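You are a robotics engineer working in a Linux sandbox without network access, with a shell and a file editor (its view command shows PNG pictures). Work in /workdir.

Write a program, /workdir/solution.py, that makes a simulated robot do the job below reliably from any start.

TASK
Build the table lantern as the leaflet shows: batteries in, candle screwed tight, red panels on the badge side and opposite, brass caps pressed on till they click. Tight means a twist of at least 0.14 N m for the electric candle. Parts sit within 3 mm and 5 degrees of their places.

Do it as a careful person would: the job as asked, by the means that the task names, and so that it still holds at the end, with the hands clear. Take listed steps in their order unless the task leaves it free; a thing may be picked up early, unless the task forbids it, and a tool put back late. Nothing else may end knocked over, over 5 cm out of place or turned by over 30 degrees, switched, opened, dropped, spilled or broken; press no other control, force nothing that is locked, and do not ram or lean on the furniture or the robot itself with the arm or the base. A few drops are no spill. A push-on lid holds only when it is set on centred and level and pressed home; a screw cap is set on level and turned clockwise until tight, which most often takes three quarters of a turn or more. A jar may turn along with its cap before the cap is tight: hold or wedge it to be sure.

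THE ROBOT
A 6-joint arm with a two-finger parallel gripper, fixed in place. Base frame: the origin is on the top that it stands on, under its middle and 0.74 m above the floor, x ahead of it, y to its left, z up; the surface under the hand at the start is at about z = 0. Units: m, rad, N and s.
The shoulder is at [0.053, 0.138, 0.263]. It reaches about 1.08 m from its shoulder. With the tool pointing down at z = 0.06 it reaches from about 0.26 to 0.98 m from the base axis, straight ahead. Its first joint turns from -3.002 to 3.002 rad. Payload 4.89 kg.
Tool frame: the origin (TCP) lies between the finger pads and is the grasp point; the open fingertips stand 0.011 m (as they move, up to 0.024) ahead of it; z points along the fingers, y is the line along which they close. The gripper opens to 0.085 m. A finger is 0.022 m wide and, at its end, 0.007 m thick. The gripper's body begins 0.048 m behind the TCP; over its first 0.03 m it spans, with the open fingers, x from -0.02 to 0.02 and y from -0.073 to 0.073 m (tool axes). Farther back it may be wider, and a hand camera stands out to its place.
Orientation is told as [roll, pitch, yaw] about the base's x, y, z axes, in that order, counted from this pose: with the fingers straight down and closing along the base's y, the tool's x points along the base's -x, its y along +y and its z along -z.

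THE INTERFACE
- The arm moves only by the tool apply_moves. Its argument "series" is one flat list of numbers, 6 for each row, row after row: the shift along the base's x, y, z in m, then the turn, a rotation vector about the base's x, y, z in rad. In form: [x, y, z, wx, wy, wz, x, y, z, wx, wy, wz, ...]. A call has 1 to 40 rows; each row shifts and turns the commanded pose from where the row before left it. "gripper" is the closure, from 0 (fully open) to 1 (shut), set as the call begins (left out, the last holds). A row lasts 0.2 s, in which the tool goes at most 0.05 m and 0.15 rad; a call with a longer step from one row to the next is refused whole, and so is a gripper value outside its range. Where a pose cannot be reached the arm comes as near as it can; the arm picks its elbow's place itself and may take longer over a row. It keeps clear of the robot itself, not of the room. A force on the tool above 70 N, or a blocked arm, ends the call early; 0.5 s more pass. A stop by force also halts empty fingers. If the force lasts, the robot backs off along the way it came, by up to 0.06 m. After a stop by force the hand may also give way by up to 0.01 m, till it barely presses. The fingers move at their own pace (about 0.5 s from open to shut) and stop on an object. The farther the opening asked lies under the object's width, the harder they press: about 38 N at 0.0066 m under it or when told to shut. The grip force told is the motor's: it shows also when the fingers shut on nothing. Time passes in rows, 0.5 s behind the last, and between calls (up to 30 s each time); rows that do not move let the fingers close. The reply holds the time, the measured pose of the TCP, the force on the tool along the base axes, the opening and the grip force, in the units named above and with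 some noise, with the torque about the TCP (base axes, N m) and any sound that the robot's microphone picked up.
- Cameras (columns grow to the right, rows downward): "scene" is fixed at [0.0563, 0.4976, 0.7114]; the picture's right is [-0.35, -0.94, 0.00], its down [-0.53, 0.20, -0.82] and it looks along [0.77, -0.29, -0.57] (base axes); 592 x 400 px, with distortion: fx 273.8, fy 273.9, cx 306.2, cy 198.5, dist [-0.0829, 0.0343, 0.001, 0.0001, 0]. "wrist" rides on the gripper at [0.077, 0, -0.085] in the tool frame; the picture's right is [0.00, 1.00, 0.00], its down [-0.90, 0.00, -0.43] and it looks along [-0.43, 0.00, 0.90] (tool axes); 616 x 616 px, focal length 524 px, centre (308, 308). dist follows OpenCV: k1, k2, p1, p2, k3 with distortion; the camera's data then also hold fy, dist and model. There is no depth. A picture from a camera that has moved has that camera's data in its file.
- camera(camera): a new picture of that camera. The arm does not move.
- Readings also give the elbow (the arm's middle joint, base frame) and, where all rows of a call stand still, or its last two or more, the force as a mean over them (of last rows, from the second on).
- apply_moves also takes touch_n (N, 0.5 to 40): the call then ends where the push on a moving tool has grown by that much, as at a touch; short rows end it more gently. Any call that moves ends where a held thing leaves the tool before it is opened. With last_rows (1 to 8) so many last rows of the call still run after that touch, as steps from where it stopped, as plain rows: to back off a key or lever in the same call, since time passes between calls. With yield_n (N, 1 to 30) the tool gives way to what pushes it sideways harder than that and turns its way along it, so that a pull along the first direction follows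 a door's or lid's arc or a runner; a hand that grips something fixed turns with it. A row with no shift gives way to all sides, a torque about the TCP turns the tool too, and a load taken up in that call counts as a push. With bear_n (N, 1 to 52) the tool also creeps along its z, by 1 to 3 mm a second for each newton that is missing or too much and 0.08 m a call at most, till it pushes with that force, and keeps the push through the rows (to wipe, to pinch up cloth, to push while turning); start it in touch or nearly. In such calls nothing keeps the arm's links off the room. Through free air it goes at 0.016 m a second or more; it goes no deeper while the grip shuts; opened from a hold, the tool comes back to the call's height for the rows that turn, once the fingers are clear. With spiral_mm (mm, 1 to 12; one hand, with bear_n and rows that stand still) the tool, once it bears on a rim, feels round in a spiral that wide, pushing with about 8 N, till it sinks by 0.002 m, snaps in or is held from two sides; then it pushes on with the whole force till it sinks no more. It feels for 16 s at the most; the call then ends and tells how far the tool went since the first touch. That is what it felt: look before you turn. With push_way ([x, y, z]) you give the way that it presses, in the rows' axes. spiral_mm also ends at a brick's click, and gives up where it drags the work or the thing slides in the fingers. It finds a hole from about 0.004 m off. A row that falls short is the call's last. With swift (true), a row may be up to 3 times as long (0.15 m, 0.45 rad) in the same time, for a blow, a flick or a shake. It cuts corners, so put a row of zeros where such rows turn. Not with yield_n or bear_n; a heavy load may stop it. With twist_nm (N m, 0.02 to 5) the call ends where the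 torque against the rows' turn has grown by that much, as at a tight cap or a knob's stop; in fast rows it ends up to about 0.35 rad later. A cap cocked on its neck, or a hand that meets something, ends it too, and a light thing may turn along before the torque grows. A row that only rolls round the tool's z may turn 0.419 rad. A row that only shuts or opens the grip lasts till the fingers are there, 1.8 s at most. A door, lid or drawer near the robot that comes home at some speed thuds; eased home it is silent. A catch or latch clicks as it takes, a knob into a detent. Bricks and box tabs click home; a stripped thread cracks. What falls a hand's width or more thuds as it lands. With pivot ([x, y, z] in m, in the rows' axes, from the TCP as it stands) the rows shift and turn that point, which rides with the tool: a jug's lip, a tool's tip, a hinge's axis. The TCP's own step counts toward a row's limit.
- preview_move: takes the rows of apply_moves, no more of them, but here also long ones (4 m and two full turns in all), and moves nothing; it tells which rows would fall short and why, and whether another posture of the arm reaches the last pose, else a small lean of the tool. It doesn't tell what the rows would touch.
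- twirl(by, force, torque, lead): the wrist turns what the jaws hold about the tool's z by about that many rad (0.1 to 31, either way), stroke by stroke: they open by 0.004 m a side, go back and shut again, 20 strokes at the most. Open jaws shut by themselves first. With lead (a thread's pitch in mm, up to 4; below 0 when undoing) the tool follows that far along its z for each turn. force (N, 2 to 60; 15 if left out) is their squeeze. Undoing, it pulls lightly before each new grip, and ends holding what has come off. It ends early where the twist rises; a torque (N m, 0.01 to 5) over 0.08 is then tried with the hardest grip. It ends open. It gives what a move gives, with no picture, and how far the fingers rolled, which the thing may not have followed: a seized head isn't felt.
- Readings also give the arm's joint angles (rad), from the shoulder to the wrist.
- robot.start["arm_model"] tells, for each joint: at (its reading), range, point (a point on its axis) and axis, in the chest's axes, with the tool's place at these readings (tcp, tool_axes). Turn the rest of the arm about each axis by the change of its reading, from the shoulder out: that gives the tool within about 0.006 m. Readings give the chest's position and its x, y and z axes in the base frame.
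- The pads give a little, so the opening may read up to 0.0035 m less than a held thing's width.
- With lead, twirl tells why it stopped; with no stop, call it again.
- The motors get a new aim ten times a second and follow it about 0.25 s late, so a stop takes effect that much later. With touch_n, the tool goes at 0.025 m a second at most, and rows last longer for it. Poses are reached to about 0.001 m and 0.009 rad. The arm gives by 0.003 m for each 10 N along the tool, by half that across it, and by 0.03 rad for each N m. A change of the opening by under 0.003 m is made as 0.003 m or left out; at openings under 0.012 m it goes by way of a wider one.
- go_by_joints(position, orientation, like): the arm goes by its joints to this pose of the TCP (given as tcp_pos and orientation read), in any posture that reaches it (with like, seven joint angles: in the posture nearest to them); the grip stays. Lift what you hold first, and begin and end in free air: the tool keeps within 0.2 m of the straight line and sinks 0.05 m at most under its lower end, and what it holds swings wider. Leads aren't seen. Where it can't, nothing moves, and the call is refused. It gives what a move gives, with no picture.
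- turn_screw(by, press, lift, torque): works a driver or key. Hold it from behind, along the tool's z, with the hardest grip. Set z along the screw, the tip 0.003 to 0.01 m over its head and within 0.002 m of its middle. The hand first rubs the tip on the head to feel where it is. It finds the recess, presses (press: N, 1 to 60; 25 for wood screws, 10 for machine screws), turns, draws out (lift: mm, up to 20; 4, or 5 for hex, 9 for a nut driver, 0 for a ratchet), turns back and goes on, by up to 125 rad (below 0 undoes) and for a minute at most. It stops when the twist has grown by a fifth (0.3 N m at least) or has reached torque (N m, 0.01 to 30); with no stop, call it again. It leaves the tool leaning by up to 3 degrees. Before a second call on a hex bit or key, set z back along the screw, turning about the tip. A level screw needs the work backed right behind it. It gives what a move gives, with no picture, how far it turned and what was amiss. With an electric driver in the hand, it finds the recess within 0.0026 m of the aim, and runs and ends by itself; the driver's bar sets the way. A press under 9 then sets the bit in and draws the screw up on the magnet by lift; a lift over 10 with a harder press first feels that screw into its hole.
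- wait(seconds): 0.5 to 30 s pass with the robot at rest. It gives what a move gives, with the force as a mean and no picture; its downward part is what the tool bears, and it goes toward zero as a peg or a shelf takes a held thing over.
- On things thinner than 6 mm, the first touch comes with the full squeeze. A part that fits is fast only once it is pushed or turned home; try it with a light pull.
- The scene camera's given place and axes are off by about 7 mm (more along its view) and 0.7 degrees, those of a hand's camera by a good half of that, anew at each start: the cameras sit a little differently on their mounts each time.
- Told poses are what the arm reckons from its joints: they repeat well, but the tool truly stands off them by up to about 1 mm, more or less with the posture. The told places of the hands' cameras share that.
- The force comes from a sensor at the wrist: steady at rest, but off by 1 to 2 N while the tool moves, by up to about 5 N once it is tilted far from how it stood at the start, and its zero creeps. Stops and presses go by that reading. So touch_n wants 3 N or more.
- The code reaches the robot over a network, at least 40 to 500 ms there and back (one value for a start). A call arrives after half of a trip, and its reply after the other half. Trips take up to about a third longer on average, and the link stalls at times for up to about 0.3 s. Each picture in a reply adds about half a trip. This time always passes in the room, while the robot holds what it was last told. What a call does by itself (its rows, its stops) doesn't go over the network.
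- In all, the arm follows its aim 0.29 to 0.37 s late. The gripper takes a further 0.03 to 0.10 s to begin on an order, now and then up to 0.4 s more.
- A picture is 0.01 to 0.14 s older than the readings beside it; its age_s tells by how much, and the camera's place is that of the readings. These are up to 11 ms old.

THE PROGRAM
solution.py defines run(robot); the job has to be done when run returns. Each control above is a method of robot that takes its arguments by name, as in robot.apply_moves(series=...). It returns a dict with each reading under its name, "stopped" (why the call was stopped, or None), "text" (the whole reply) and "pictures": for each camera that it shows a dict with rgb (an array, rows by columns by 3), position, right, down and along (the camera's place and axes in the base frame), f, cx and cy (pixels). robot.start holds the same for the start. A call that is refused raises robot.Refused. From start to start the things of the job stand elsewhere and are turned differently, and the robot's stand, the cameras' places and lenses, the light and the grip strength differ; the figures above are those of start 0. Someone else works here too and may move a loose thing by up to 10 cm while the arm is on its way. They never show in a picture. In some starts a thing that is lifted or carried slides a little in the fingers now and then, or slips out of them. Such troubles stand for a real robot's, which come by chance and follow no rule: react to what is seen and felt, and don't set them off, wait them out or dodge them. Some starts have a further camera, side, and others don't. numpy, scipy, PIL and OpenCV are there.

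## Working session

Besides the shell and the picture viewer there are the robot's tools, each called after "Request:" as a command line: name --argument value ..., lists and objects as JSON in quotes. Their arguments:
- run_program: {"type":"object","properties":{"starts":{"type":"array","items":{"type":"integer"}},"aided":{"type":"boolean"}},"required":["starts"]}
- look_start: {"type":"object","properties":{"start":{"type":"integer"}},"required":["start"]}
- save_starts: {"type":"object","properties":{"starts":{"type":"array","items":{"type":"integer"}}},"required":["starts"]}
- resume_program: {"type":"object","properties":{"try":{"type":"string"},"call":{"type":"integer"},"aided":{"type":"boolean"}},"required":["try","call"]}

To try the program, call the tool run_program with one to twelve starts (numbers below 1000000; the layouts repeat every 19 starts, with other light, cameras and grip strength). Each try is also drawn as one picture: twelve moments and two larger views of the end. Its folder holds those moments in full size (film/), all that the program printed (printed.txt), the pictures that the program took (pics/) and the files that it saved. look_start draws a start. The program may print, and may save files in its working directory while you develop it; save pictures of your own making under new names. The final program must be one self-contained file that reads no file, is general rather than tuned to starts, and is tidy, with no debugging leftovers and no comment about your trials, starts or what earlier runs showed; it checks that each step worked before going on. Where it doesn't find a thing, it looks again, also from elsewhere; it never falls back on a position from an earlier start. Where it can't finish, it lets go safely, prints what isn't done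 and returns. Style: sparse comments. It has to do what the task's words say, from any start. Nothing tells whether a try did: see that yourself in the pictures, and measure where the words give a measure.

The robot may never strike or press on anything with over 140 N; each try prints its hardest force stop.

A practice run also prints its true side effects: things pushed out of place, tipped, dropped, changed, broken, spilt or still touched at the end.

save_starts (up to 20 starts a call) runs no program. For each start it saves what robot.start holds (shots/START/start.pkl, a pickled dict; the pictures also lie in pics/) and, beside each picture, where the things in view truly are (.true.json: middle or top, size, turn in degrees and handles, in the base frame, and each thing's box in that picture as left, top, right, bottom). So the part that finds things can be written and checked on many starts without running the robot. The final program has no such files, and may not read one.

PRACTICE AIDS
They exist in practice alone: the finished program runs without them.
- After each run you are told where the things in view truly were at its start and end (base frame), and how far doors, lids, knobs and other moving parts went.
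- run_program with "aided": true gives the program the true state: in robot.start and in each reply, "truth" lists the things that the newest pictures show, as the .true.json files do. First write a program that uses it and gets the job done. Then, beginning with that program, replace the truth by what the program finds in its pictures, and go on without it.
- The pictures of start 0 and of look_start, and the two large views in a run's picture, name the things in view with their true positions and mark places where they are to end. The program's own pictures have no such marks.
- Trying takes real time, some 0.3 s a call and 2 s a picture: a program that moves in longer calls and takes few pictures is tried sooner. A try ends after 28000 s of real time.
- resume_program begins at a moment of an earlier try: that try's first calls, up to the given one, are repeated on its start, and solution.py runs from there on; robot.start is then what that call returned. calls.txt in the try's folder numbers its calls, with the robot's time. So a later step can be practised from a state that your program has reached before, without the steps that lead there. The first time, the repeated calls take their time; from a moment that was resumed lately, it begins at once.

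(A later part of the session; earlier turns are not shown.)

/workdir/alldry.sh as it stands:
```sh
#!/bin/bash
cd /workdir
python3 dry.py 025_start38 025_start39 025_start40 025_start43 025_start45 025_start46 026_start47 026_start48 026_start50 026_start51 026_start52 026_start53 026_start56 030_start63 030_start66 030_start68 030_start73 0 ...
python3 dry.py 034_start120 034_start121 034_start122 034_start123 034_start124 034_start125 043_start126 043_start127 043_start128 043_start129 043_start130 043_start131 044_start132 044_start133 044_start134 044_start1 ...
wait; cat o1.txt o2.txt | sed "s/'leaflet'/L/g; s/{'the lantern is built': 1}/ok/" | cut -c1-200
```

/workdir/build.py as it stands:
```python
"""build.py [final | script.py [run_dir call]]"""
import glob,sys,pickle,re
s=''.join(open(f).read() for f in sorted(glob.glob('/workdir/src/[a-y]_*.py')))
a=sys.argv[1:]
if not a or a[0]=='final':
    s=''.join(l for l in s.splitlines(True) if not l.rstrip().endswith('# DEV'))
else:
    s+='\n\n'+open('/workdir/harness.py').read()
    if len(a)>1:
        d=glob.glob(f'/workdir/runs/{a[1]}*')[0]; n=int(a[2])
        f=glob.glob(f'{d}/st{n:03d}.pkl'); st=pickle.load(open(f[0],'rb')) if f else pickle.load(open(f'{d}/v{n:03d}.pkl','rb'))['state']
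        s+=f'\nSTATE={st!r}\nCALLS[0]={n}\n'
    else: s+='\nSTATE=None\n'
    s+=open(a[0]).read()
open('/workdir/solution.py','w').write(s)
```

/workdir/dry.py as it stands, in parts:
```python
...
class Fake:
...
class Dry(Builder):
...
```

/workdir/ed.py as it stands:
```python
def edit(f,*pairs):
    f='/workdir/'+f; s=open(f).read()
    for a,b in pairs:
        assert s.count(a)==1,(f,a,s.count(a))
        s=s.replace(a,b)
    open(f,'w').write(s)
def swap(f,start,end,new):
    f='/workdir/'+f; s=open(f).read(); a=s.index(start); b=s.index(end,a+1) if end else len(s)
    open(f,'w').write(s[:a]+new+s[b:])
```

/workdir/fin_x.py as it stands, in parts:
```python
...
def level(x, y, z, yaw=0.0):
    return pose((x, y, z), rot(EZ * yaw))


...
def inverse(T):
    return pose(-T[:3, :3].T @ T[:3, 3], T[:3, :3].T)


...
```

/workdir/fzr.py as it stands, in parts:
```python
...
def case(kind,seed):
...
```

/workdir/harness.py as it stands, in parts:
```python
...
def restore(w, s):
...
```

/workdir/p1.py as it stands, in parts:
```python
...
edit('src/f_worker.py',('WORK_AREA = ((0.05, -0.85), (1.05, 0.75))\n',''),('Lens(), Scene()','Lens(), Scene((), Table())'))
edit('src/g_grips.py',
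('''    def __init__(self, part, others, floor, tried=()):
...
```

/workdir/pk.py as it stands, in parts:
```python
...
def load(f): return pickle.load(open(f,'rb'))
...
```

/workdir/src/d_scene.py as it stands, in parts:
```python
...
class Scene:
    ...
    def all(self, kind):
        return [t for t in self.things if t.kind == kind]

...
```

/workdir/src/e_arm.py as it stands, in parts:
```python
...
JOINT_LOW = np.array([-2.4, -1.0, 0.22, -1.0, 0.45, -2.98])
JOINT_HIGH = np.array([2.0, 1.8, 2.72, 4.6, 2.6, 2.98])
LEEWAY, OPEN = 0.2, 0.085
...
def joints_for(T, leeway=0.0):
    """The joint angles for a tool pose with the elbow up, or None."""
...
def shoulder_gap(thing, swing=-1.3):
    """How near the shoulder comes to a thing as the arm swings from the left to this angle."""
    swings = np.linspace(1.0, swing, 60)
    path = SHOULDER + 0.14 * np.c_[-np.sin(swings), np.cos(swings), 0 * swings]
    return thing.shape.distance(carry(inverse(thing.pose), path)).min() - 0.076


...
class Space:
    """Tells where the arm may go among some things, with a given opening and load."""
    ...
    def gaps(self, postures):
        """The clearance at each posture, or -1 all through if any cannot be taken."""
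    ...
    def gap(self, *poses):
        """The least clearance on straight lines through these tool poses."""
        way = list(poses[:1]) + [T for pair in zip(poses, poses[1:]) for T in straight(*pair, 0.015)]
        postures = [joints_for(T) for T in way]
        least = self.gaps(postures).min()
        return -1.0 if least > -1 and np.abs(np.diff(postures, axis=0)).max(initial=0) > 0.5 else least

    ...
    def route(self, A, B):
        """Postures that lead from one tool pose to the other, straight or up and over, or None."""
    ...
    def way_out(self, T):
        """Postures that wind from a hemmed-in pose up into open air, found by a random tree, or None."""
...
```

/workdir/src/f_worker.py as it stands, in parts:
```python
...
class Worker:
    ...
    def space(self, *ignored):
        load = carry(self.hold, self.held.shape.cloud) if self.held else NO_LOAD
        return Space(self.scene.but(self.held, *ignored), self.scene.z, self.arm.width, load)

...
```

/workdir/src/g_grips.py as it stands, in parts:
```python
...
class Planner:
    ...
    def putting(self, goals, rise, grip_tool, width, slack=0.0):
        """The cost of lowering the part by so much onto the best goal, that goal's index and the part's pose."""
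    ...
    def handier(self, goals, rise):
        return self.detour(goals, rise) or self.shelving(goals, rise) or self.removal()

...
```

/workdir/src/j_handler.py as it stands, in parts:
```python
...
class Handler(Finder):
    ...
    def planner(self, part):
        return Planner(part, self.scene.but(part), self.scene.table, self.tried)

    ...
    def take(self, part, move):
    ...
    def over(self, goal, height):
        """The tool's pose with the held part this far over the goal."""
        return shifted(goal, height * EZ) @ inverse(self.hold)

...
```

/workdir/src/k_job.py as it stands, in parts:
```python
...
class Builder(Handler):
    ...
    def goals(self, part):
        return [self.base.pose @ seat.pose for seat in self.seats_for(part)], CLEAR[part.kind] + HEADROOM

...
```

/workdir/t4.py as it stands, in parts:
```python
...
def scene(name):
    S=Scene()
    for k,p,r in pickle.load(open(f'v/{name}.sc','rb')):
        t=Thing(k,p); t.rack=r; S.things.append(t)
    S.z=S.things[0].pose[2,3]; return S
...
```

```bash
cd /workdir && sed -n 1,110p src/f_worker.py; grep -n "class Space" -A150 src/e_arm.py
```

```text
# ---------------------------------------------------------------- moving and looking

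CAMERA, GAZE = np.array([0.077, 0.0, -0.085]), unit(np.array([-0.43, 0.0, 0.9]))
# stages of survey poses: distance from the arm's axis, pitch of the tool, bearings in degrees
SURVEY = (((0.40, 0.44, (17, 50)), (0.60, 0.12, (45, 27, 9))),
          ((0.60, 0.12, (-9, -27)),),
          ((0.60, 0.12, (-45,)), (0.40, 0.44, (-50, -17))))


def bearing(point):
    return heading(point - SHOULDER)


class Worker:
    """The arm with its camera and what is known of the things around it."""

    def __init__(self, robot):
        self.arm, self.lens, self.scene = Arm(robot), Lens(), Scene((), Table())
        self.held, self.hold = None, None

    def space(self, *ignored):
        load = carry(self.hold, self.held.shape.cloud) if self.held else NO_LOAD
        return Space(self.scene.but(self.held, *ignored), self.scene.z, self.arm.width, load)

    def go(self, T):
        space = self.space()
        route = space.route(self.arm.aim, T) or space.winding_route(self.arm.aim, T)
        if route is None:
            raise Blocked("no free way for the arm")
        if self.held and self.held.kind in ROUND:
            route = space.improved(route, self.peril)
        legs = [joint_line(a, b) for a, b in zip(route, route[1:])]
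        self.arm.fly([P for leg in legs for P in leg + leg[-1:]][:-1])

    def peril(self, route):
        """A route's cost for a part that rolls: its length, and more high by the table's edge or over lantern or leaflet."""
        spots = np.array([T[:3, 3] for a, b in zip(route, route[1:]) for T in joint_line(a, b)])
        insets = np.maximum([self.scene.table.inset(spot) for spot in spots], 0)
        risks = 0.03 + 0.5 * np.exp(-insets / (0.01 + 0.2 * np.abs(spots[:, 2] - self.scene.z)))
        for thing in self.scene.all("leaflet") + [frame for frame in self.scene.all("frame") if frame.seat]:
            local, (low, high) = carry(inverse(thing.pose), spots), thing.shape.bounds
            risks += 0.3 * ((low < local) & (local < high))[:, :2].all(1)
        return risks.sum()

    def withdraw(self):
        spot = self.arm.aim[:3, 3]
        for T in (self.arm.aim, pose(spot, rot(EZ * bearing(spot)) @ DOWN)):
            if raised(T, 0.42, True) is not None:
                return self.go(tool_at(raised(T, 0.42, True)))
        raise Blocked("no free way up")

    def open_to(self, width):
        """Sets the opening of the empty fingers, first rising clear of anything that they would meet."""
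        if Space(self.scene.things, self.scene.z, width).gap(self.arm.aim) < 0.004:
            self.withdraw()
        self.arm.grip(width)

    def snap(self):
        picture = self.arm.robot.camera(camera="wrist")["pictures"]["wrist"]
        if self.held:
            self.held.pose = self.arm.tool @ self.hold
        return View(picture, self.lens, self.arm.tool, self.arm.width, [copy.copy(self.held)] if self.held else [])

    def look(self, points, distance, earlier=(), ignored=(), slant=0.0):
        """A view of the points from a free place, and from another side than the earlier views."""
        target, space, here = points.mean(0), self.space(), joints_for(self.arm.aim)
        others, options = self.scene.but(self.held, *ignored), []
        for far, lean, yaw in itertools.product((1, 1.3, 1.7), (0, 0.3, 0.6), np.arange(12) * PI / 6):
            axes = rot(EZ * bearing(target)) @ rot(-EY * lean) @ rot(EZ * yaw) @ rot(-EY * slant) @ DOWN
            eye = target - far * distance * axes @ GAZE
            T = pose(eye - axes @ CAMERA, axes)
            q = joints_for(T)
            if q is not None:
                alike = max((unit(target - v.pose[:3, 3]) @ axes @ GAZE for v in earlier), default=0)
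                travel = 0 if here is None else np.abs(q - here).max()
                hidden = covered(eye, points, others).mean()
                options.append((far + lean + 0.1 * travel + 4 * hidden + 8 * max(alike - 0.8, 0), T))
        for _, T in sorted(options, key=lambda o: o[0]):
            if space.gap(T) > 0.015 and space.route(self.arm.aim, T):
                self.go(T)
                return self.snap()
        raise Blocked("no place to look from")

    def survey(self, arcs, offset):
        """Views of the work area from above, from those poses that are free."""
        views = []
        for radius, pitch, bearings in arcs:
            for angle in np.radians(bearings) + offset:
                spot = SHOULDER[:2] + radius * np.array([np.cos(angle), np.sin(angle)])
                T = pose((*spot, 0.42), rot(EZ * angle) @ rot(EY * pitch) @ DOWN)
                if self.space().gap(T) > 0.005 and self.space().route(self.arm.aim, T):
                    self.go(T)
                    views.append(self.snap())
        return views
123:class Space:
124-    """Tells where the arm may go among some things, with a given opening and load."""
125-
126-    def __init__(self, things, floor, width=OPEN, load=NO_LOAD, slack=0.0):
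127-        self.things = [(t.shape, inverse(t.pose), t.centre) for t in things]
128-        self.floor, self.width, self.load, self.slack = floor, width, load, slack
129-
130-    def gaps(self, postures):
131-        """The clearance at each posture, or -1 all through if any cannot be taken."""
132-        balls = []
133-        for q in postures:
134-            balls.append(None if q is None else body_balls(q, self.width, self.load))
135-            if balls[-1] is None:
136-                return np.full(len(postures), -1.0)
137-        centres, radii = np.array(balls)[..., :3], np.array(balls)[..., 3]
138-        heights = centres[..., 2] - radii - self.floor
139-        gaps = np.minimum(np.minimum(5 * heights, heights + 0.005), 0.04)
140-        for shape, back, middle in self.things:
141-            close = np.sum((centres - middle) ** 2, axis=-1) < (radii + shape.radius + 0.05) ** 2
142-            if close.any():
143-                gaps[close] = np.minimum(gaps[close], shape.distance(carry(back, centres[close])) - radii[close])
144-        return gaps.min(1) + self.slack
145-
146-    def gap(self, *poses):
147-        """The least clearance on straight lines through these tool poses."""
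148-        way = list(poses[:1]) + [T for pair in zip(poses, poses[1:]) for T in straight(*pair, 0.015)]
149-        postures = [joints_for(T) for T in way]
150-        least = self.gaps(postures).min()
151-        return -1.0 if least > -1 and np.abs(np.diff(postures, axis=0)).max(initial=0) > 0.5 else least
152-
153-    def open_between(self, a, b, room, first=1.0, last=1.0):
154-        """Whether the joints can go straight with this much room, or less near a tight end."""
155-        length = np.abs(b - a) @ (0.8, 0.8, 0.55, 0.35, 0.35, 0.1)
156-        t = np.linspace(0, 1, int(length / 0.02) + 4)
157-        first, last = (0.6 * min(gap, 3 * gap - 0.001) for gap in (first, last))
158-        need = np.minimum(np.minimum(first + 8 * room * length * t, last + 8 * room * length * (1 - t)), room)
159-        return all(np.all(self.gaps(a + (b - a) * t[k::4, None]) > need[k::4]) for k in (2, 0, 1, 3))
160-
161-    def route(self, A, B):
162-        """Postures that lead from one tool pose to the other, straight or up and over, or None."""
163-        a, b = joints_for(A, LEEWAY), joints_for(B, LEEWAY / 3)
164-        if a is None or b is None:
165-            return None
166-        first, last = self.gaps([a, b])
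167-        for room in (0.025, 0.012, 0.005):
168-            if self.open_between(a, b, room, first, last):
169-                return [a, b]
170-            leaving, coming = [], []
171-            for height, righted in itertools.product(self.floor + np.arange(0.16, 0.56, 0.065), (False, True)):
172-                for T, q, gap, found, others in ((A, a, first, leaving, coming), (B, b, last, coming, leaving)):
173-                    via = raised(T, height, righted)
174-                    if via is None or any(np.abs(via - v).max() < 0.03 for v in found):
175-                        continue
176-                    if self.open_between(q, via, room, gap):
177-                        found.append(via)
178-                        for other in others[:-3:-1]:
179-                            if self.open_between(via, other, room):
180-                                return [a, via, other, b] if found is leaving else [a, other, via, b]
181-        return None
182-
183-    def way_out(self, T):
184-        """Postures that wind from a hemmed-in pose up into open air, found by a random tree, or None."""
185-        chance, ways = np.random.default_rng(0), [(T, [joints_for(T, LEEWAY)])]
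186-        for _ in range(1500 if joints_for(T, LEEWAY) is not None else 0):
187-            A, way = ways[min(int(chance.exponential(0.2 * len(ways))), len(ways) - 1)]
188-            gap = self.gaps(way[-1:])[0]
189-            if A[2, 3] > self.floor + 0.36 and gap > 0.025:
190-                return way
191-            B = pose(A[:3, 3] + 0.01 * (EZ - A[:3, 2]) + chance.normal(0, 0.015, 3), rot(chance.normal(0, 0.08, 3)) @ A[:3, :3])
192-            q = joints_for(B)
193-            if q is not None and self.open_between(way[-1], q, 0.006, gap):
194-                direct = len(way) > 1 and self.open_between(way[-2], q, 0.006, self.gaps(way[-2:-1])[0])
195-                ways.append((B, (way[:-1] if direct else way) + [q]))
196-                ways.sort(key=lambda w: -w[0][2, 3])
197-        return None
198-
199-    def winding_route(self, A, B):
200-        out, home = self.way_out(A), self.way_out(B)
201-        across = out and home and self.route(tool_at(out[-1]), tool_at(home[-1]))
202-        return across and out[:-1] + across + home[-2::-1]
203-
204-    def improved(self, route, cost):
205-        """The route after random trials of other stops, each kept if the way stays free and costs less."""
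206-        chance, least = np.random.default_rng(0), cost(route)
207-        for _ in range(400):
208-            i, j = np.sort(chance.choice(len(route), 2, replace=False))
209-            via = joints_for(shifted(tool_at(route[i] + chance.beta(0.6, 0.6) * (route[j] - route[i])), chance.normal(0, 0.08, 3)))
210-            trial = route[:i + 1] + [via] + route[j:]
211-            if via is not None and cost(trial) < 0.95 * least:
212-                if all(self.open_between(q, via, 0.025, self.gaps([q])[0]) for q in (route[i], route[j])):
213-                    route, least = trial, cost(trial)
214-        return route
215-
216-
217-def raised(T, height, righted):
218-    """A posture with the tool over this pose, drawn in or out as far as the reach needs."""
219-    axes = T[:3, :3]
220-    if righted:
221-        axes = rot(unit(np.cross(axes[:, 2], -EZ)) * np.arccos(np.clip(-axes[2, 2], -1, 1))) @ axes
222-    for scale in (1, 0.97, 0.94, 0.9, 0.85, 0.78, 0.7, 1.15, 1.4):
223-        q = joints_for(pose((*T[:2, 3] * scale, max(height, T[2, 3])), axes))
224-        if q is not None:
225-            return q
226-    return None
227-
228-
229-class Arm:
230-    def __init__(self, robot):
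231-        self.robot, self.reading = robot, robot.start
232-        self.aim, self.doubt = self.tool, np.full(6, 0.3)
233-        self.clicked = self.leant = False
234-
235-    @property
236-    def tool(self):
237-        return pose(self.reading["tcp_pos"], Rotation.from_euler("xyz", self.reading["orientation"]).as_matrix() @ DOWN)
238-
239-    @property
240-    def width(self):
241-        return float(np.clip(self.reading["width"], 0, OPEN))
242-
243-    @property
244-    def force(self):
245-        return np.array(self.reading["contact_force"])
246-
247-    @property
248-    def twist(self):
249-        return self.reading["torque"][2]
250-
251-    def heed_reply(self):
252-        """Notes what the last reply tells. Returns why the move counts as cut short, if it does."""
253-        text = self.reading["text"]
254-        self.clicked |= "snap" in text or "click" in text
255-        if "leant on" in text and not self.leant:
256-            self.leant = True
257-            return "the arm touched something"
258-        return "a pose is out of reach" if "out of reach" in text else self.reading["stopped"]
259-
260-    def follow(self, poses, **options):
261-        """Sends one row for each pose. Returns why the robot stopped, if it did."""
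262-        for first in range(0, len(poses), 40):
263-            way = [self.aim] + poses[first:first + 40]
264-            rows = [(*(B[:3, 3] - A[:3, 3]), *rotvec(B[:3, :3] @ A[:3, :3].T)) for A, B in zip(way, way[1:])]
265-            self.reading = self.robot.apply_moves(series=[float(v) for row in rows for v in row], **options)
266-            self.aim, stopped, tool = way[-1], self.heed_reply(), self.tool
267-            if stopped and "row's line" in stopped:
268-                passed = [T for pair in zip(way, way[1:]) for T in [pair[0]] + straight(*pair, 0.0002)]
269-                self.aim = min(passed, key=lambda T: np.hypot(*np.multiply(apart(T, tool), (1, 0.05))))
270-                self.doubt += 50 * unit(np.multiply(rows[-1], (1, 1, 1, 0.05, 0.05, 0.05))) ** 2
271-            elif stopped or "bear_n" in options or "yield_n" in options:
272-                self.lose_track()
273-            if stopped:
```

```bash
cd /workdir && grep -n "TAKE\|DOWN\|SETBACK" runs/098_start1049/log.txt | cut -c1-220; echo; grep -n "TAKE\|DOWN\|SETBACK\|  down" runs/098_start1053/log.txt | cut -c1-220
```

```text
55:[69 207s] TAKE cap (847.8,-208.8,29.3) yaw 145.8 tilt 90.0 2.38 [-0.43  1.01  1.09  2.11  1.57 -2.12]
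58:[75 218s] DOWN (664.8,181.0,29.3) yaw 60.0 tilt 90.0
61:[80 231s] TAKE battery (787.1,-140.3,20.3) yaw -0.0 tilt 0.0 0.204 [-0.4   0.78  1.56  2.52  1.49 -0.39]
64:[86 239s] DOWN (335.8,-630.0,25.3) yaw 0.0 tilt 34.4
71:[100 266s] TAKE battery (561.5,-338.2,20.3) yaw -0.0 tilt 0.0 0.2 [-0.76  0.65  1.7   2.2   1.71 -0.75]
74:[106 275s] DOWN (615.8,-330.0,25.3) yaw 0.0 tilt 34.4
81:[121 299s] TAKE battery (341.2,-629.7,27.4) yaw 2.2 tilt 90.0 3.37 [-1.19  0.87  1.38  2.13  1.92  1.94]
84:[127 309s] DOWN (350.0,-630.0,20.3) yaw -135.0 tilt 0.0
85:[127 316s] SETBACK no free way for the arm
86:[127 317s] TAKE battery (621.2,-331.4,27.4) yaw -1.1 tilt 90.0 2.97 [-0.59  1.03  1.02  1.56  1.87 -0.5 ]
89:[130 333s] SETBACK no room for the fingers at the battery
90:[130 333s] DOWN (342.7,-617.0,24.4) yaw 137.4 tilt 36.2
95:[136 352s] TAKE battery (342.7,-617.0,24.4) yaw 137.4 tilt 36.2 0.219 [-1.37  0.69  1.83  2.88  1.46  2.85]
98:[139 355s] SETBACK the battery has shifted
99:[139 356s] TAKE battery (621.6,-331.3,27.4) yaw -1.1 tilt 90.0 0.995 [-0.59  1.05  0.99  1.54  1.87 -0.49]
138:[184 423s] TAKE battery (341.1,-630.3,27.4) yaw 2.5 tilt 90.0 0.882 [-1.23  0.84  1.44  2.23  1.73  1.87]
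141:[190 433s] DOWN (350.0,-630.0,20.3) yaw -150.0 tilt 0.0
142:[190 439s] SETBACK no free way for the arm
143:[190 440s] DOWN (324.9,-630.0,27.4) yaw 0.0 tilt 90.0
147:[195 453s] SETBACK the battery has to be taken anew
148:[195 453s] TAKE battery (324.9,-630.0,27.4) yaw 0.0 tilt 90.0 0.834 [-1.25  0.83  1.46  2.24  1.73  1.89]
151:[201 461s] DOWN (350.0,-630.0,20.3) yaw -150.0 tilt 0.0
152:[201 468s] SETBACK no free way for the arm
153:[201 469s] DOWN (350.0,-655.1,27.4) yaw 90.0 tilt 90.0
157:[206 484s] SETBACK the battery has to be taken anew
158:[206 538s] TAKE battery (350.0,-655.1,27.4) yaw 90.0 tilt 90.0 0.638 [-1.31  0.74  1.74  2.64  1.61  0.26]
161:[212 560s] DOWN (450.0,-590.0,20.3) yaw -135.0 tilt 0.0
162:[212 567s] SETBACK no free way for the arm

53:[63 204s] TAKE cap (545.6,-5.1,28.9) yaw 53.9 tilt 90.0 2.54 [-0.35  0.52  2.43  3.25  1.43 -0.42]
56:[69 217s] DOWN (604.8,161.0,28.9) yaw 60.0 tilt 90.0
58:[72 230s]   down d(0.3,-0.3,0.2)mm r(1,-3,-6) [ 0.  -0.8 -0.7]
59:[74 236s] TAKE cap (631.3,9.1,28.9) yaw 125.6 tilt 90.0 3.14 [-0.16  0.69  1.69  2.06  1.67  2.84]
62:[80 248s] DOWN (464.8,161.0,28.9) yaw 60.0 tilt 90.0
64:[84 269s]   down d(-0.2,0.1,-0.1)mm r(0,1,-3) [2.4 0.6 0.5]
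65:[86 274s] TAKE cap (499.5,-156.5,28.9) yaw 174.0 tilt 90.0 2.48 [-0.56  0.54  2.48  3.36  1.71 -2.77]
68:[92 284s] DOWN (761.0,-35.2,28.9) yaw 30.0 tilt 90.0
70:[95 299s]   down d(-0.0,-0.6,0.1)mm r(-0,-0,-4) [1.4 0.9 1. ]
71:[97 301s] TAKE battery (880.8,-187.2,19.9) yaw -0.0 tilt 0.0 0.4 [-0.27  1.18  0.69  1.77  1.96 -1.29]
74:[103 309s] DOWN (795.8,-390.0,24.9) yaw 180.0 tilt 34.4
78:[106 324s]   down d(-4.5,0.4,-6.5)mm r(3,0,0) [ 0.3  0.3 -0.8]
82:[117 336s] TAKE battery (844.1,-231.4,19.9) yaw 0.0 tilt 0.0 0 [-0.45  1.    1.04  2.04  1.57 -0.45]
85:[123 344s] DOWN (315.8,-770.0,24.9) yaw 0.0 tilt 34.4
88:[126 358s]   down d(1.0,0.0,-1.8)mm r(1,-0,4) [2.6 0.8 1.4]
92:[137 426s] TAKE battery (321.2,-771.3,27.0) yaw -2.0 tilt 90.0 2.83 [-1.28  1.16  0.8   1.83  1.92  1.92]
95:[143 449s] DOWN (330.0,-770.0,19.9) yaw -165.0 tilt 0.0
98:[146 460s]   down d(0.1,0.3,0.9)mm r(3,0,-4) [-1.9 -1.1 -0.5]
99:[148 462s] TAKE battery (330.0,-770.0,19.9) yaw -165.0 tilt 0.0 0 [-1.4   0.99  1.05  2.05  1.57  1.48]
118:[174 606s] TAKE battery (805.2,-388.6,27.0) yaw 6.7 tilt 90.0 0.335 [-0.61  1.19  0.73  1.92  1.57  2.42]
121:[180 629s] DOWN (797.4,-411.8,27.0) yaw 60.0 tilt 90.0
124:[183 635s]   down d(-0.3,0.4,0.3)mm r(-3,5,-1) [ 0.6 -0.8 -0.3]
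125:[185 638s] TAKE battery (797.4,-411.8,27.0) yaw 60.0 tilt 90.0 0.0794 [-0.45  1.21  0.77  1.94  2.14  1.66]
128:[188 640s] SETBACK the battery has shifted
129:[188 641s] TAKE battery (802.5,-413.0,27.0) yaw 61.0 tilt 90.0 0.0794 [-0.45  1.22  0.76  1.94  2.14  1.64]
132:[194 648s] DOWN (810.0,-390.0,19.9) yaw -120.0 tilt 0.0
135:[197 657s]   down d(-0.1,0.8,1.3)mm r(3,-0,-0) [ 1.3  1.  -0.2]
136:[199 658s] TAKE battery (810.0,-390.0,19.9) yaw -120.0 tilt 0.0 0.0461 [-0.64  1.07  0.9   1.97  1.57  1.46]
```

View /workdir/runs/098_start1049/film.png

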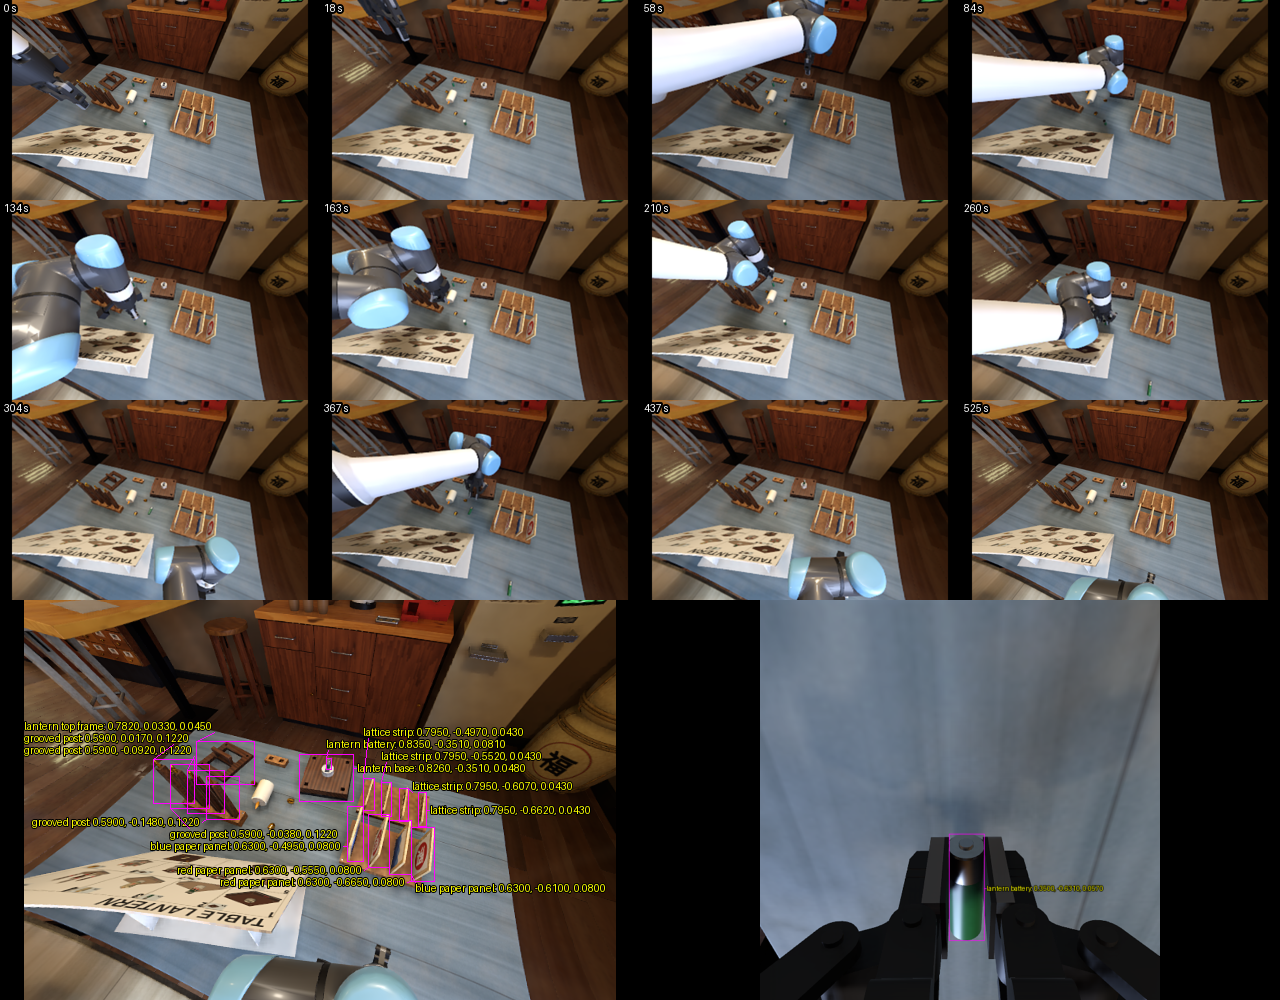

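```bash
cd /workdir && cat t91.py; cat fzr.py; ls runs/098_start1049/*.pkl | head -30; grep -n "def restore" -A25 harness.py; grep -n "def joints_for" -A40 src/e_arm.py; grep -n "def body_balls" -A30 src/e_arm.py
```

```text
from fzr import *
print(trial(sys.argv[1],int(sys.argv[2])))
for a in LOGS:
    if a[0][0]!=' ': print(*a)
"""fzr.py kind seed0 n : drop a round part at random and plan on"""
from t85 import *
import io,contextlib
Space.improved=lambda s,r,c:r
STAGES={'battery':(0,1),'candle':(2,),'cap':(16,17,18,19)}
def case(kind,seed):
    rng=np.random.default_rng(seed); lay=seed%19; keep=pickle.load(open(f'stg/{lay}.pkl','rb'))
    n=rng.choice(STAGES[kind]); s=keep[n][1]; w=Dry(Fake(np.array(s['aim']))); restore(w,s); w.withdraw()
    parts=[t for t in w.scene.all(kind) if not t.seat]; part=parts[rng.integers(len(parts))]
    if kind=='cap': w.scene.things=[t for t in w.scene.things if t is part or t not in parts]
    a=part.centre.copy(); p=w.planner(part)
    while True:
        c=a[:2]+rng.random()**2*(w.base.pose[:2,3]-a[:2])+rng.normal(0,.07,2)
        rest=RESTS[kind][int(rng.random()<(.85 if kind!='battery' else 1))]
        T=level(*c,w.scene.z,rng.random()*2*PI)@rest; t=Thing(kind,T)
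        if w.scene.table.inset(t.centre)>.01 and p.clearance(carry(T,t.shape.cloud)).min()>.0003 and p.clearance(np.array([t.centre+h*EZ for h in np.arange(.02,.25,.01)])).min()>0: break
    part.pose=T; return w,part
def trial(kind,seed):
    w,part=case(kind,seed); d=desc(part.pose); LOGS.clear(); t=time.time(); o=io.StringIO(); bad=0
    with contextlib.redirect_stdout(o):
        for _ in range(30):
            w.attempt(w.step)
            if w.unsettled: w.recover(); bad+=1
            if part.seat or bad>3 or 'can be reached' in o.getvalue(): break
    c=collections.Counter(a[0] for a in LOGS)
    return part.seat is not None,f"{seed} L{seed%19} {d} {time.time()-t:.0f}s down {c['DOWN']} slide {c['SLIDE']} {set(o.getvalue().replace('setback: ','').strip().split(chr(10)))}",bad
if __name__=='__main__':
    kind=sys.argv[1]; n=0
    for seed in range(int(sys.argv[2]),int(sys.argv[2])+int(sys.argv[3])):
        ok,s,bad=trial(kind,seed); n+=ok
        if not ok or bad: print('ok ' if ok else 'BAD',s,flush=True)
    print(kind,n,'ok')
runs/098_start1049/st139.pkl
runs/098_start1049/st146.pkl
runs/098_start1049/st169.pkl
runs/098_start1049/st184.pkl
runs/098_start1049/st190.pkl
runs/098_start1049/st195.pkl
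runs/098_start1049/st201.pkl
runs/098_start1049/st206.pkl
runs/098_start1049/v004.pkl
runs/098_start1049/v006.pkl
runs/098_start1049/v008.pkl
runs/098_start1049/v010.pkl
runs/098_start1049/v012.pkl
runs/098_start1049/v014.pkl
runs/098_start1049/v016.pkl
runs/098_start1049/v018.pkl
runs/098_start1049/v020.pkl
runs/098_start1049/v022.pkl
runs/098_start1049/v024.pkl
runs/098_start1049/v026.pkl
runs/098_start1049/v029.pkl
runs/098_start1049/v031.pkl
runs/098_start1049/v034.pkl
runs/098_start1049/v037.pkl
runs/098_start1049/v039.pkl
runs/098_start1049/v041.pkl
runs/098_start1049/v043.pkl
runs/098_start1049/v045.pkl
runs/098_start1049/v047.pkl
runs/098_start1049/v049.pkl
44:def restore(w, s):
45-    w.lens.error, w.lens.cast, w.scene.table.z, w.arm.aim = np.array(s['err']), np.array(s['cast'], np.float32), s['z'], np.array(s['aim'])
46-    w.scene.things = []; A = lambda d: {k: np.array(v) if isinstance(v, list) else v for k, v in d.items()}
47-    for d in s['things']:
48-        t = Thing(d['kind'], None); t.__dict__.update(A(d)); w.scene.things.append(t)
49-        if t.seat is not None: t.seat = SEATS[t.seat]
50-    w.base = (w.scene.all('base') or [None])[0]; w.held = None if s['held'] is None else w.scene.things[s['held']]; w.hold = None if s['hold'] is None else np.array(s['hold'])
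51-    if s.get('outline'): w.scene.table.outline = cv2.boxPoints(cv2.minAreaRect(np.array(s['outline'], np.float32)))
52-    elif w.scene.all('post rack'):
53-        P = w.scene.all('post rack')[0].pose; P = level(*P[:3, 3], wrap(heading(P[:3, 1]), PI))
54-        w.scene.table.outline = carry(P, [(-.27, -.75, 0), (.31, -.75, 0), (.31, .33, 0), (-.27, .33, 0)])[:, :2].astype(np.float32)
55-    w.__dict__.update(A(s.get('extra', {}))); w.chores = [getattr(w, c) for c in s['chores']]; w.last_seen = A(s['last_seen']); w.leaflet_due = A(s.get('due', {}))
21:def joints_for(T, leeway=0.0):
22-    """The joint angles for a tool pose with the elbow up, or None."""
23-    z = T[:3, 2]
24-    hub = T[:3, 3] - HAND * z - SHOULDER
25-    swing = heading(hub) - np.arcsin(min(SIDESTEP / np.hypot(hub[0], hub[1]), 1))
26-    ahead, left = np.array([np.cos(swing), np.sin(swing), 0]), np.array([-np.sin(swing), np.cos(swing), 0])
27-    pitch = np.arctan2(-z @ ahead, -z[2])
28-    link = np.cos(pitch) * ahead - np.sin(pitch) * EZ
29-    out, up = (hub - WRIST * link) @ ahead, (hub - WRIST * link)[2]
30-    cosine = (out ** 2 + up ** 2 - UPPER_ARM ** 2 - FOREARM ** 2) / (2 * UPPER_ARM * FOREARM)
31-    if abs(cosine) > 1:
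32-        return None
33-    elbow = np.arccos(cosine)
34-    lift = np.arctan2(out, up) - np.arctan2(FOREARM * np.sin(elbow), UPPER_ARM + FOREARM * cosine)
35-    roll = np.arctan2(link @ T[:3, 1], -link @ T[:3, 0])
36-    q = np.array([swing, lift, elbow, lift + elbow - pitch, np.arccos(np.clip(z @ left, -1, 1)), roll])
37-    return q if np.all((JOINT_LOW - leeway < q) & (q < JOINT_HIGH + leeway)) else None
38-
39-
40-def skeleton(q):
41-    """The arm's left direction, its elbow, wrist and hub, and the tool pose."""
42-    ahead, left = np.array([np.cos(q[0]), np.sin(q[0]), 0]), np.array([-np.sin(q[0]), np.cos(q[0]), 0])
43-    pitch = q[1] + q[2] - q[3]
44-    elbow = SHOULDER + UPPER_ARM * (np.sin(q[1]) * ahead + np.cos(q[1]) * EZ)
45-    wrist = elbow + FOREARM * (np.sin(q[1] + q[2]) * ahead + np.cos(q[1] + q[2]) * EZ)
46-    hub = wrist + SIDESTEP * left + WRIST * (np.cos(pitch) * ahead - np.sin(pitch) * EZ)
47-    axes = rot(EZ * q[0]) @ rot(EY * pitch) @ rot(EX * (PI / 2 - q[4])) @ DOWN @ rot(EZ * q[5])
48-    return left, elbow, wrist, hub, pose(hub + HAND * axes[:, 2], axes)
49-
50-
51-def tool_at(q):
52-    return skeleton(q)[-1]
53-
54-
55-def beads(a, b, radius, count):
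56-    return np.c_[a + np.linspace(0, 1, count)[:, None] * (b - a), np.full(count, radius)]
57-
58-
59-def packed(low, high):
60-    """Balls that fill a box given in mm."""
61-    low, high = np.minimum(low, high) * MM, np.maximum(low, high) * MM
81:def body_balls(q, width, load):
82-    """The arm, the hand and the points that it carries, or None where the robot would meet itself."""
83-    left, elbow, wrist, hub, T = skeleton(q)
84-    side, onward, z = wrist + SIDESTEP * left, (wrist - elbow) / FOREARM, T[:3, 2]
85-    hand = np.concatenate([hand_balls(round(width / MM)), np.c_[load, np.zeros(len(load))]])
86-    hand = np.c_[carry(T, hand[:, :3]), hand[:, 3]]
87-    limbs = np.concatenate([beads(SHOULDER - 0.12 * EZ, SHOULDER, 0.08, 3),
88-                            beads(SHOULDER + 0.14 * left, elbow + 0.14 * left, 0.07, 13),
89-                            beads(elbow + 0.15 * left, elbow + 0.01 * left, 0.068, 5),
90-                            beads(elbow + 0.007 * left, wrist + 0.007 * left, 0.046, 17)])
91-    if np.min(cdist(hand[:, :3], limbs[:, :3]) - hand[:, 3:] - limbs[:, 3]) < 0.011:
92-        return None
93-    if np.min(np.linalg.norm(limbs[:, :2] - MAST, axis=1) - limbs[:, 3]) < 0.062 or cdist([wrist], limbs[:3, :3]).min() < 0.168:
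94-        return None
95-    knuckles = [(*(SHOULDER + 0.14 * left), 0.076), (*(wrist - 0.05 * onward), 0.054), (*wrist, 0.063),
96-                (*(wrist + 0.018 * left + 0.008 * onward), 0.063)]
97-    return np.concatenate([hand, limbs, knuckles, beads(wrist - 0.02 * left, side, 0.047, 5),
98-                           beads(side + 0.2 * (side - hub), hub, 0.045, 4), beads(hub - 0.02 * z, hub + 0.07 * z, 0.045, 3)])
99-
100-
101-def shoulder_gap(thing, swing=-1.3):
102-    """How near the shoulder comes to a thing as the arm swings from the left to this angle."""
103-    swings = np.linspace(1.0, swing, 60)
104-    path = SHOULDER + 0.14 * np.c_[-np.sin(swings), np.cos(swings), 0 * swings]
105-    return thing.shape.distance(carry(inverse(thing.pose), path)).min() - 0.076
106-
107-
108-def joint_line(a, b):
109-    """Tool poses, a row apart, that take the joints straight from a to b."""
110-    steps = max(1, int(np.ceil(np.abs(b - a).max() / 0.14)))
111-    while True:
```

```bash
cd /workdir && cat > t92.py <<'E'
from t85 import *
s=pickle.load(open('runs/098_start1049/st190.pkl','rb')); w=Dry(Fake(np.array(s['aim']))); restore(w,s)
np.set_printoptions(precision=3,suppress=True)
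goal=level(.35,-.63,w.scene.z,np.radians(-150)); T=w.over(goal,.03); sp=w.space()
a,b=joints_for(w.arm.aim),joints_for(T)
print(a,b,JOINT_LOW,JOINT_HIGH); print(T, sp.gaps([a,b]))
for h in np.arange(.03,.5,.03):
    P=w.over(goal,h); print(round(h,2),joints_for(P),sp.gap(P))
print(sp.way_out(T) is not None, sp.way_out(w.arm.aim) is not None)
print(w.space(*w.scene.all('leaflet')).gaps([a,b]), w.space(*w.scene.all('leaflet')).route(w.arm.aim,T) is not None)
print(shoulder_gap(w.scene.all('leaflet')[0]),[ (x,round(shoulder_gap(w.scene.all('leaflet')[0],x),3)) for x in (-1.4,-1.5,-1.6,-1.7)])
E
python3 t92.py
```

```text
[-1.227  0.794  1.436  2.18   1.734  1.868] [-1.661  1.153  0.97   0.836  0.633  0.232] [-2.4  -1.    0.22 -1.    0.45 -2.98] [2.   1.8  2.72 4.6  2.6  2.98]
[[ 0.144  0.5    0.854  0.333]
 [ 0.083 -0.866  0.493 -0.64 ]
 [ 0.986  0.    -0.166  0.094]
 [ 0.     0.     0.     1.   ]] [0.008 0.002]
0.03 [-1.661  1.153  0.97   0.836  0.633  0.232] 0.0019279695250798007
0.06 [-1.661  1.109  0.974  0.797  0.633  0.232] 0.0019279695250798007
0.09 [-1.661  1.069  0.971  0.754  0.633  0.232] 0.0019279695250798007
0.12 [-1.661  1.032  0.962  0.708  0.633  0.232] 0.0019279695250798007
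0.15 [-1.661  0.999  0.946  0.658  0.633  0.232] 0.0019279695250798007
0.18 [-1.661  0.969  0.923  0.606  0.633  0.232] 0.0019279695250798007
0.21 [-1.661  0.943  0.893  0.55   0.633  0.232] 0.0019279695250798007
0.24 [-1.661  0.921  0.855  0.49   0.633  0.232] 0.0019279695250798007
0.27 [-1.661  0.905  0.808  0.427  0.633  0.232] 0.0019279695250798007
0.3 [-1.661  0.894  0.751  0.359  0.633  0.232] 0.0019279695250798007
0.33 [-1.661  0.89   0.682  0.286  0.633  0.232] 0.0019279695250798007
0.36 [-1.661  0.895  0.597  0.205  0.633  0.232] 0.0019279695250798007
0.39 [-1.661  0.912  0.488  0.114  0.633  0.232] 0.0019279695250798007
0.42 [-1.661  0.952  0.334 -0.001  0.633  0.232] 0.0019279695250798007
0.45 None -1.0
0.48 None -1.0
False True
[0.035 0.035] True
0.02941653035138575 [(-1.4, np.float64(0.019)), (-1.5, np.float64(0.01)), (-1.6, np.float64(0.004)), (-1.7, np.float64(0.001))]
```

```bash
cd /workdir && python3 - <<'E'
from ed import edit
edit('src/e_arm.py',
 ("def shoulder_gap(thing, swing=-1.3):","def shoulder_gap(thing, swing=USUAL_SWING):"),
 ("""        self.floor, self.width, self.load, self.slack = floor, width, load, slack
""","""        self.leaflets = [t for t in things if t.kind == "leaflet"]
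        self.floor, self.width, self.load, self.slack = floor, width, load, slack
"""))
edit('src/g_grips.py',
 ("""    q = joints_for(T)
    return 100 * max(0.006""","""    q = joints_for(T)
    if gap < 0.008 and q[0] < USUAL_SWING and any(shoulder_gap(t, q[0]) < 0.008 for t in space.leaflets):
        return np.inf
    return 100 * max(0.006"""))
E
sed -n 1,20p src/e_arm.py
```

```text
# ---------------------------------------------------------------- the arm

SHOULDER, MAST = np.array([0.06, 0.0, 0.263]), np.array([-0.082, -0.204])
UPPER_ARM, FOREARM, WRIST, SIDESTEP, HAND = 0.425, 0.392, 0.1, 0.134, 0.242
JOINT_LOW = np.array([-2.4, -1.0, 0.22, -1.0, 0.45, -2.98])
JOINT_HIGH = np.array([2.0, 1.8, 2.72, 4.6, 2.6, 2.98])
LEEWAY, OPEN = 0.2, 0.085
NO_LOAD = np.zeros((0, 3))


class Trouble(Exception):
    """A step did not go as planned."""


class Blocked(Trouble):
    """The arm cannot get to where it should."""
```

```bash
cd /workdir && python3 - <<'E'
from ed import edit
edit('src/e_arm.py',("LEEWAY, OPEN = 0.2, 0.085","LEEWAY, USUAL_SWING, OPEN = 0.2, -1.3, 0.085"))
E
head -5 t85.py; (timeout 500 python3 t91.py battery 80 > o1.txt 2>&1; timeout 300 python3 t91.py battery 4 >> o1.txt 2>&1) & (timeout 500 python3 t91.py battery 75 > o2.txt 2>&1; python3 t90.py battery 75 26); wait; cut -c1-200 o1.txt o2.txt; cat t90.py
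```

```text
from dry import *
class Stop(BaseException): pass
def at_caps(run):
    keep=[]
    def change(w):
75 0 [] 2.8
26 0 [] 3.5
(False, "80 L4 (677.3,-281.8,26.8) yaw -56.5 tilt 90.0 82s down 4 slide 0 {'no free way for the arm', 'the battery has to be taken anew'}", 4)
TAKE battery (677.3,-281.8,26.8) yaw -56.5 tilt 90.0 0.6744997619489794 [-0.6671  0.8753  1.3343  2.0473  1.5174 -2.8266]
DOWN (430.0,-610.0,19.7) yaw -135.0 tilt 0.0
SETBACK no free way for the arm
DOWN (304.9,-630.0,26.8) yaw 0.0 tilt 90.0
SETBACK the battery has to be taken anew
TAKE battery (304.9,-630.0,26.8) yaw 0.0 tilt 90.0 0.7067001633669135 [-1.2786  0.8139  1.4974  2.2616  1.7343  1.8671]
DOWN (430.0,-610.0,19.7) yaw -135.0 tilt 0.0
SETBACK no free way for the arm
DOWN (308.2,-642.6,26.8) yaw 30.0 tilt 90.0
SETBACK the battery has to be taken anew
(True, "4 L4 (644.1,-304.6,26.8) yaw 133.1 tilt 90.0 45s down 2 slide 0 {''}", 0)
TAKE battery (644.1,-304.6,26.8) yaw 133.1 tilt 90.0 0.3881550882959968 [-0.6768  0.6715  1.8044  2.4759  1.5708  0.1417]
DOWN (342.6,-651.8,26.8) yaw 120.0 tilt 90.0
TAKE battery (342.6,-651.8,26.8) yaw 120.0 tilt 90.0 3.4590352950580687 [-1.4901  0.8643  2.0887  3.6732  1.2676  2.8136]
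DOWN (330.0,-630.0,19.7) yaw -60.0 tilt 0.0
TAKE battery (330.0,-630.0,19.7) yaw -60.0 tilt 0.0 0.04608918803652613 [-1.3627  0.7293  1.5833  2.3127  1.5708 -0.3155]
PUT 1 [-0.5945  1.0054  0.9325  1.9379  1.5708  2.3873]
(False, "75 L18 (567.8,-245.0,27.0) yaw -58.6 tilt 90.0 2s down 0 slide 0 {'no battery can be reached'}", 1)
SETBACK no battery can be reached
from fzr import *
ims=[]
for seed in map(int,sys.argv[2:]):
    w,part=case(sys.argv[1],seed); p=w.planner(part); c=part.centre
    ms=[m for m in map(p.taking_here,p.grips+p.rough) if m]
    print(seed,len(ms),[round(m.grip.cost,2) for m in ms][:8],round(p.room(part.pose)*1e3,1))
    im=np.full((300,300,3),255,np.uint8); g=np.mgrid[:300,:300].reshape(2,-1).T; P=np.c_[c[0]+(g[:,1]-150)/1500,c[1]-(g[:,0]-150)/1500,0*g[:,0]+w.scene.z+.006]
    for t in w.scene.things: im[(t.shape.distance(carry(inverse(t.pose),P))<=0).reshape(300,300)]=(0,140,0) if t is part else (120,120,120)
    im[:,-1]=0; ims.append(im)
cv2.imwrite('v/a.png',np.hstack(ims))
```

```bash
cd /workdir && cat > t93.py <<'E'
from fzr import *
np.set_printoptions(precision=3,suppress=True)
w,part=case('battery',80)
m=w.planner(part).handier(*w.goals(part)); w.take(part,m)
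goal=w.planner(part).putting([m.end],.03,inverse(w.hold),w.held_width,.002)[2]
T=w.over(goal,.03); sp=w.space()
a,b=joints_for(w.arm.aim),joints_for(T)
print(a,b); print(T, sp.gaps([a,b]), shoulder_gap(w.scene.all('leaflet')[0],b[0]))
for h in np.arange(0,.5,.03):
    P=w.over(goal,h); print(round(h,2),joints_for(P),sp.gap(P))
print(sp.way_out(T) is not None, sp.way_out(w.arm.aim) is not None)
print(w.space(*w.scene.all('leaflet')).gaps([a,b]), w.space(*w.scene.all('leaflet')).route(w.arm.aim,T) is not None)
E
python3 t93.py
```

```text
[-0.667  0.834  1.324  1.996  1.517 -2.827] [-1.504  1.318  0.614  0.617  0.735  0.192]
[[ 0.12   0.707  0.697  0.416]
 [ 0.12  -0.707  0.697 -0.624]
 [ 0.985  0.    -0.17   0.093]
 [ 0.     0.     0.     1.   ]] [0.021 0.003] 0.008874208670574535
0.0 [-1.504  1.363  0.599  0.648  0.735  0.192] 5.377642775528102e-16
0.03 [-1.504  1.318  0.614  0.617  0.735  0.192] 0.0027775442092179
0.06 [-1.504  1.277  0.619  0.581  0.735  0.192] 0.0028403357722485423
0.09 [-1.504  1.24   0.615  0.541  0.735  0.192] 0.002906008593393128
0.12 [-1.504  1.208  0.602  0.495  0.735  0.192] 0.0029712901006915676
0.15 [-1.504  1.181  0.578  0.445  0.735  0.192] 0.0030323421113861854
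0.18 [-1.504  1.16   0.543  0.388  0.735  0.192] 0.0030845244886542195
0.21 [-1.504  1.146  0.495  0.326  0.735  0.192] 0.00312195441851483
0.24 [-1.504  1.14   0.429  0.254  0.735  0.192] 0.0031364417238410464
0.27 [-1.504  1.149  0.336  0.17   0.735  0.192] 0.0031140513932645247
0.3 None -1.0
0.33 None -1.0
0.36 None -1.0
0.39 None -1.0
0.42 None -1.0
0.45 None -1.0
0.48 None -1.0
False True
[0.021 0.035] True
```

View /workdir/v/a.png

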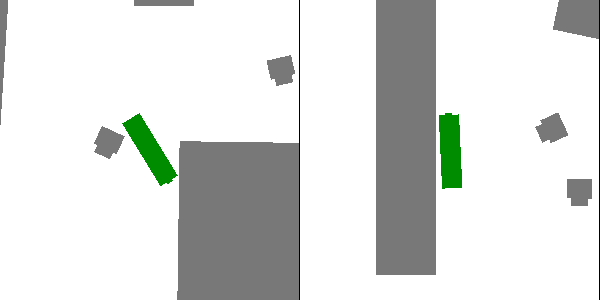

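```bash
cd /workdir && python3 - <<'E'
from ed import edit
edit('src/g_grips.py',
 ("any(shoulder_gap(t, q[0]) < 0.008 for t in space.leaflets):","Space(space.leaflets, -np.inf).gaps([q])[0] < 0.008:"))
E
(for s in 80 4 23 42; do timeout 200 python3 t91.py battery $s | head -1; done > o1.txt 2>&1) & (for s in 61 99 118 137; do timeout 200 python3 t91.py battery $s | head -1; done > o2.txt 2>&1); wait; cut -c1-200 o1.txt o2.txt
```

```text
(True, "80 L4 (677.3,-281.8,26.8) yaw -56.5 tilt 90.0 127s down 2 slide 0 {''}", 0)
(True, "4 L4 (644.1,-304.6,26.8) yaw 133.1 tilt 90.0 91s down 2 slide 0 {''}", 0)
(True, "23 L4 (572.4,-233.5,26.8) yaw 140.1 tilt 90.0 91s down 2 slide 0 {''}", 0)
(True, "42 L4 (665.2,-274.1,26.8) yaw -8.8 tilt 90.0 130s down 2 slide 0 {''}", 0)
(True, "61 L4 (730.1,-251.6,26.8) yaw 167.4 tilt 90.0 125s down 2 slide 0 {''}", 0)
(True, "99 L4 (649.7,-293.4,26.8) yaw -155.4 tilt 90.0 123s down 2 slide 0 {''}", 0)
(True, "118 L4 (724.9,-228.0,26.8) yaw -2.4 tilt 90.0 28s down 1 slide 0 {''}", 0)
(True, "137 L4 (706.9,-348.0,26.8) yaw 168.9 tilt 90.0 140s down 2 slide 0 {''}", 0)
```

```bash
cd /workdir && python3 build.py e10.py && (nohup ./alldry.sh > alldry.out 2>&1 &) ; sleep 1; echo started
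```

```text
started
```

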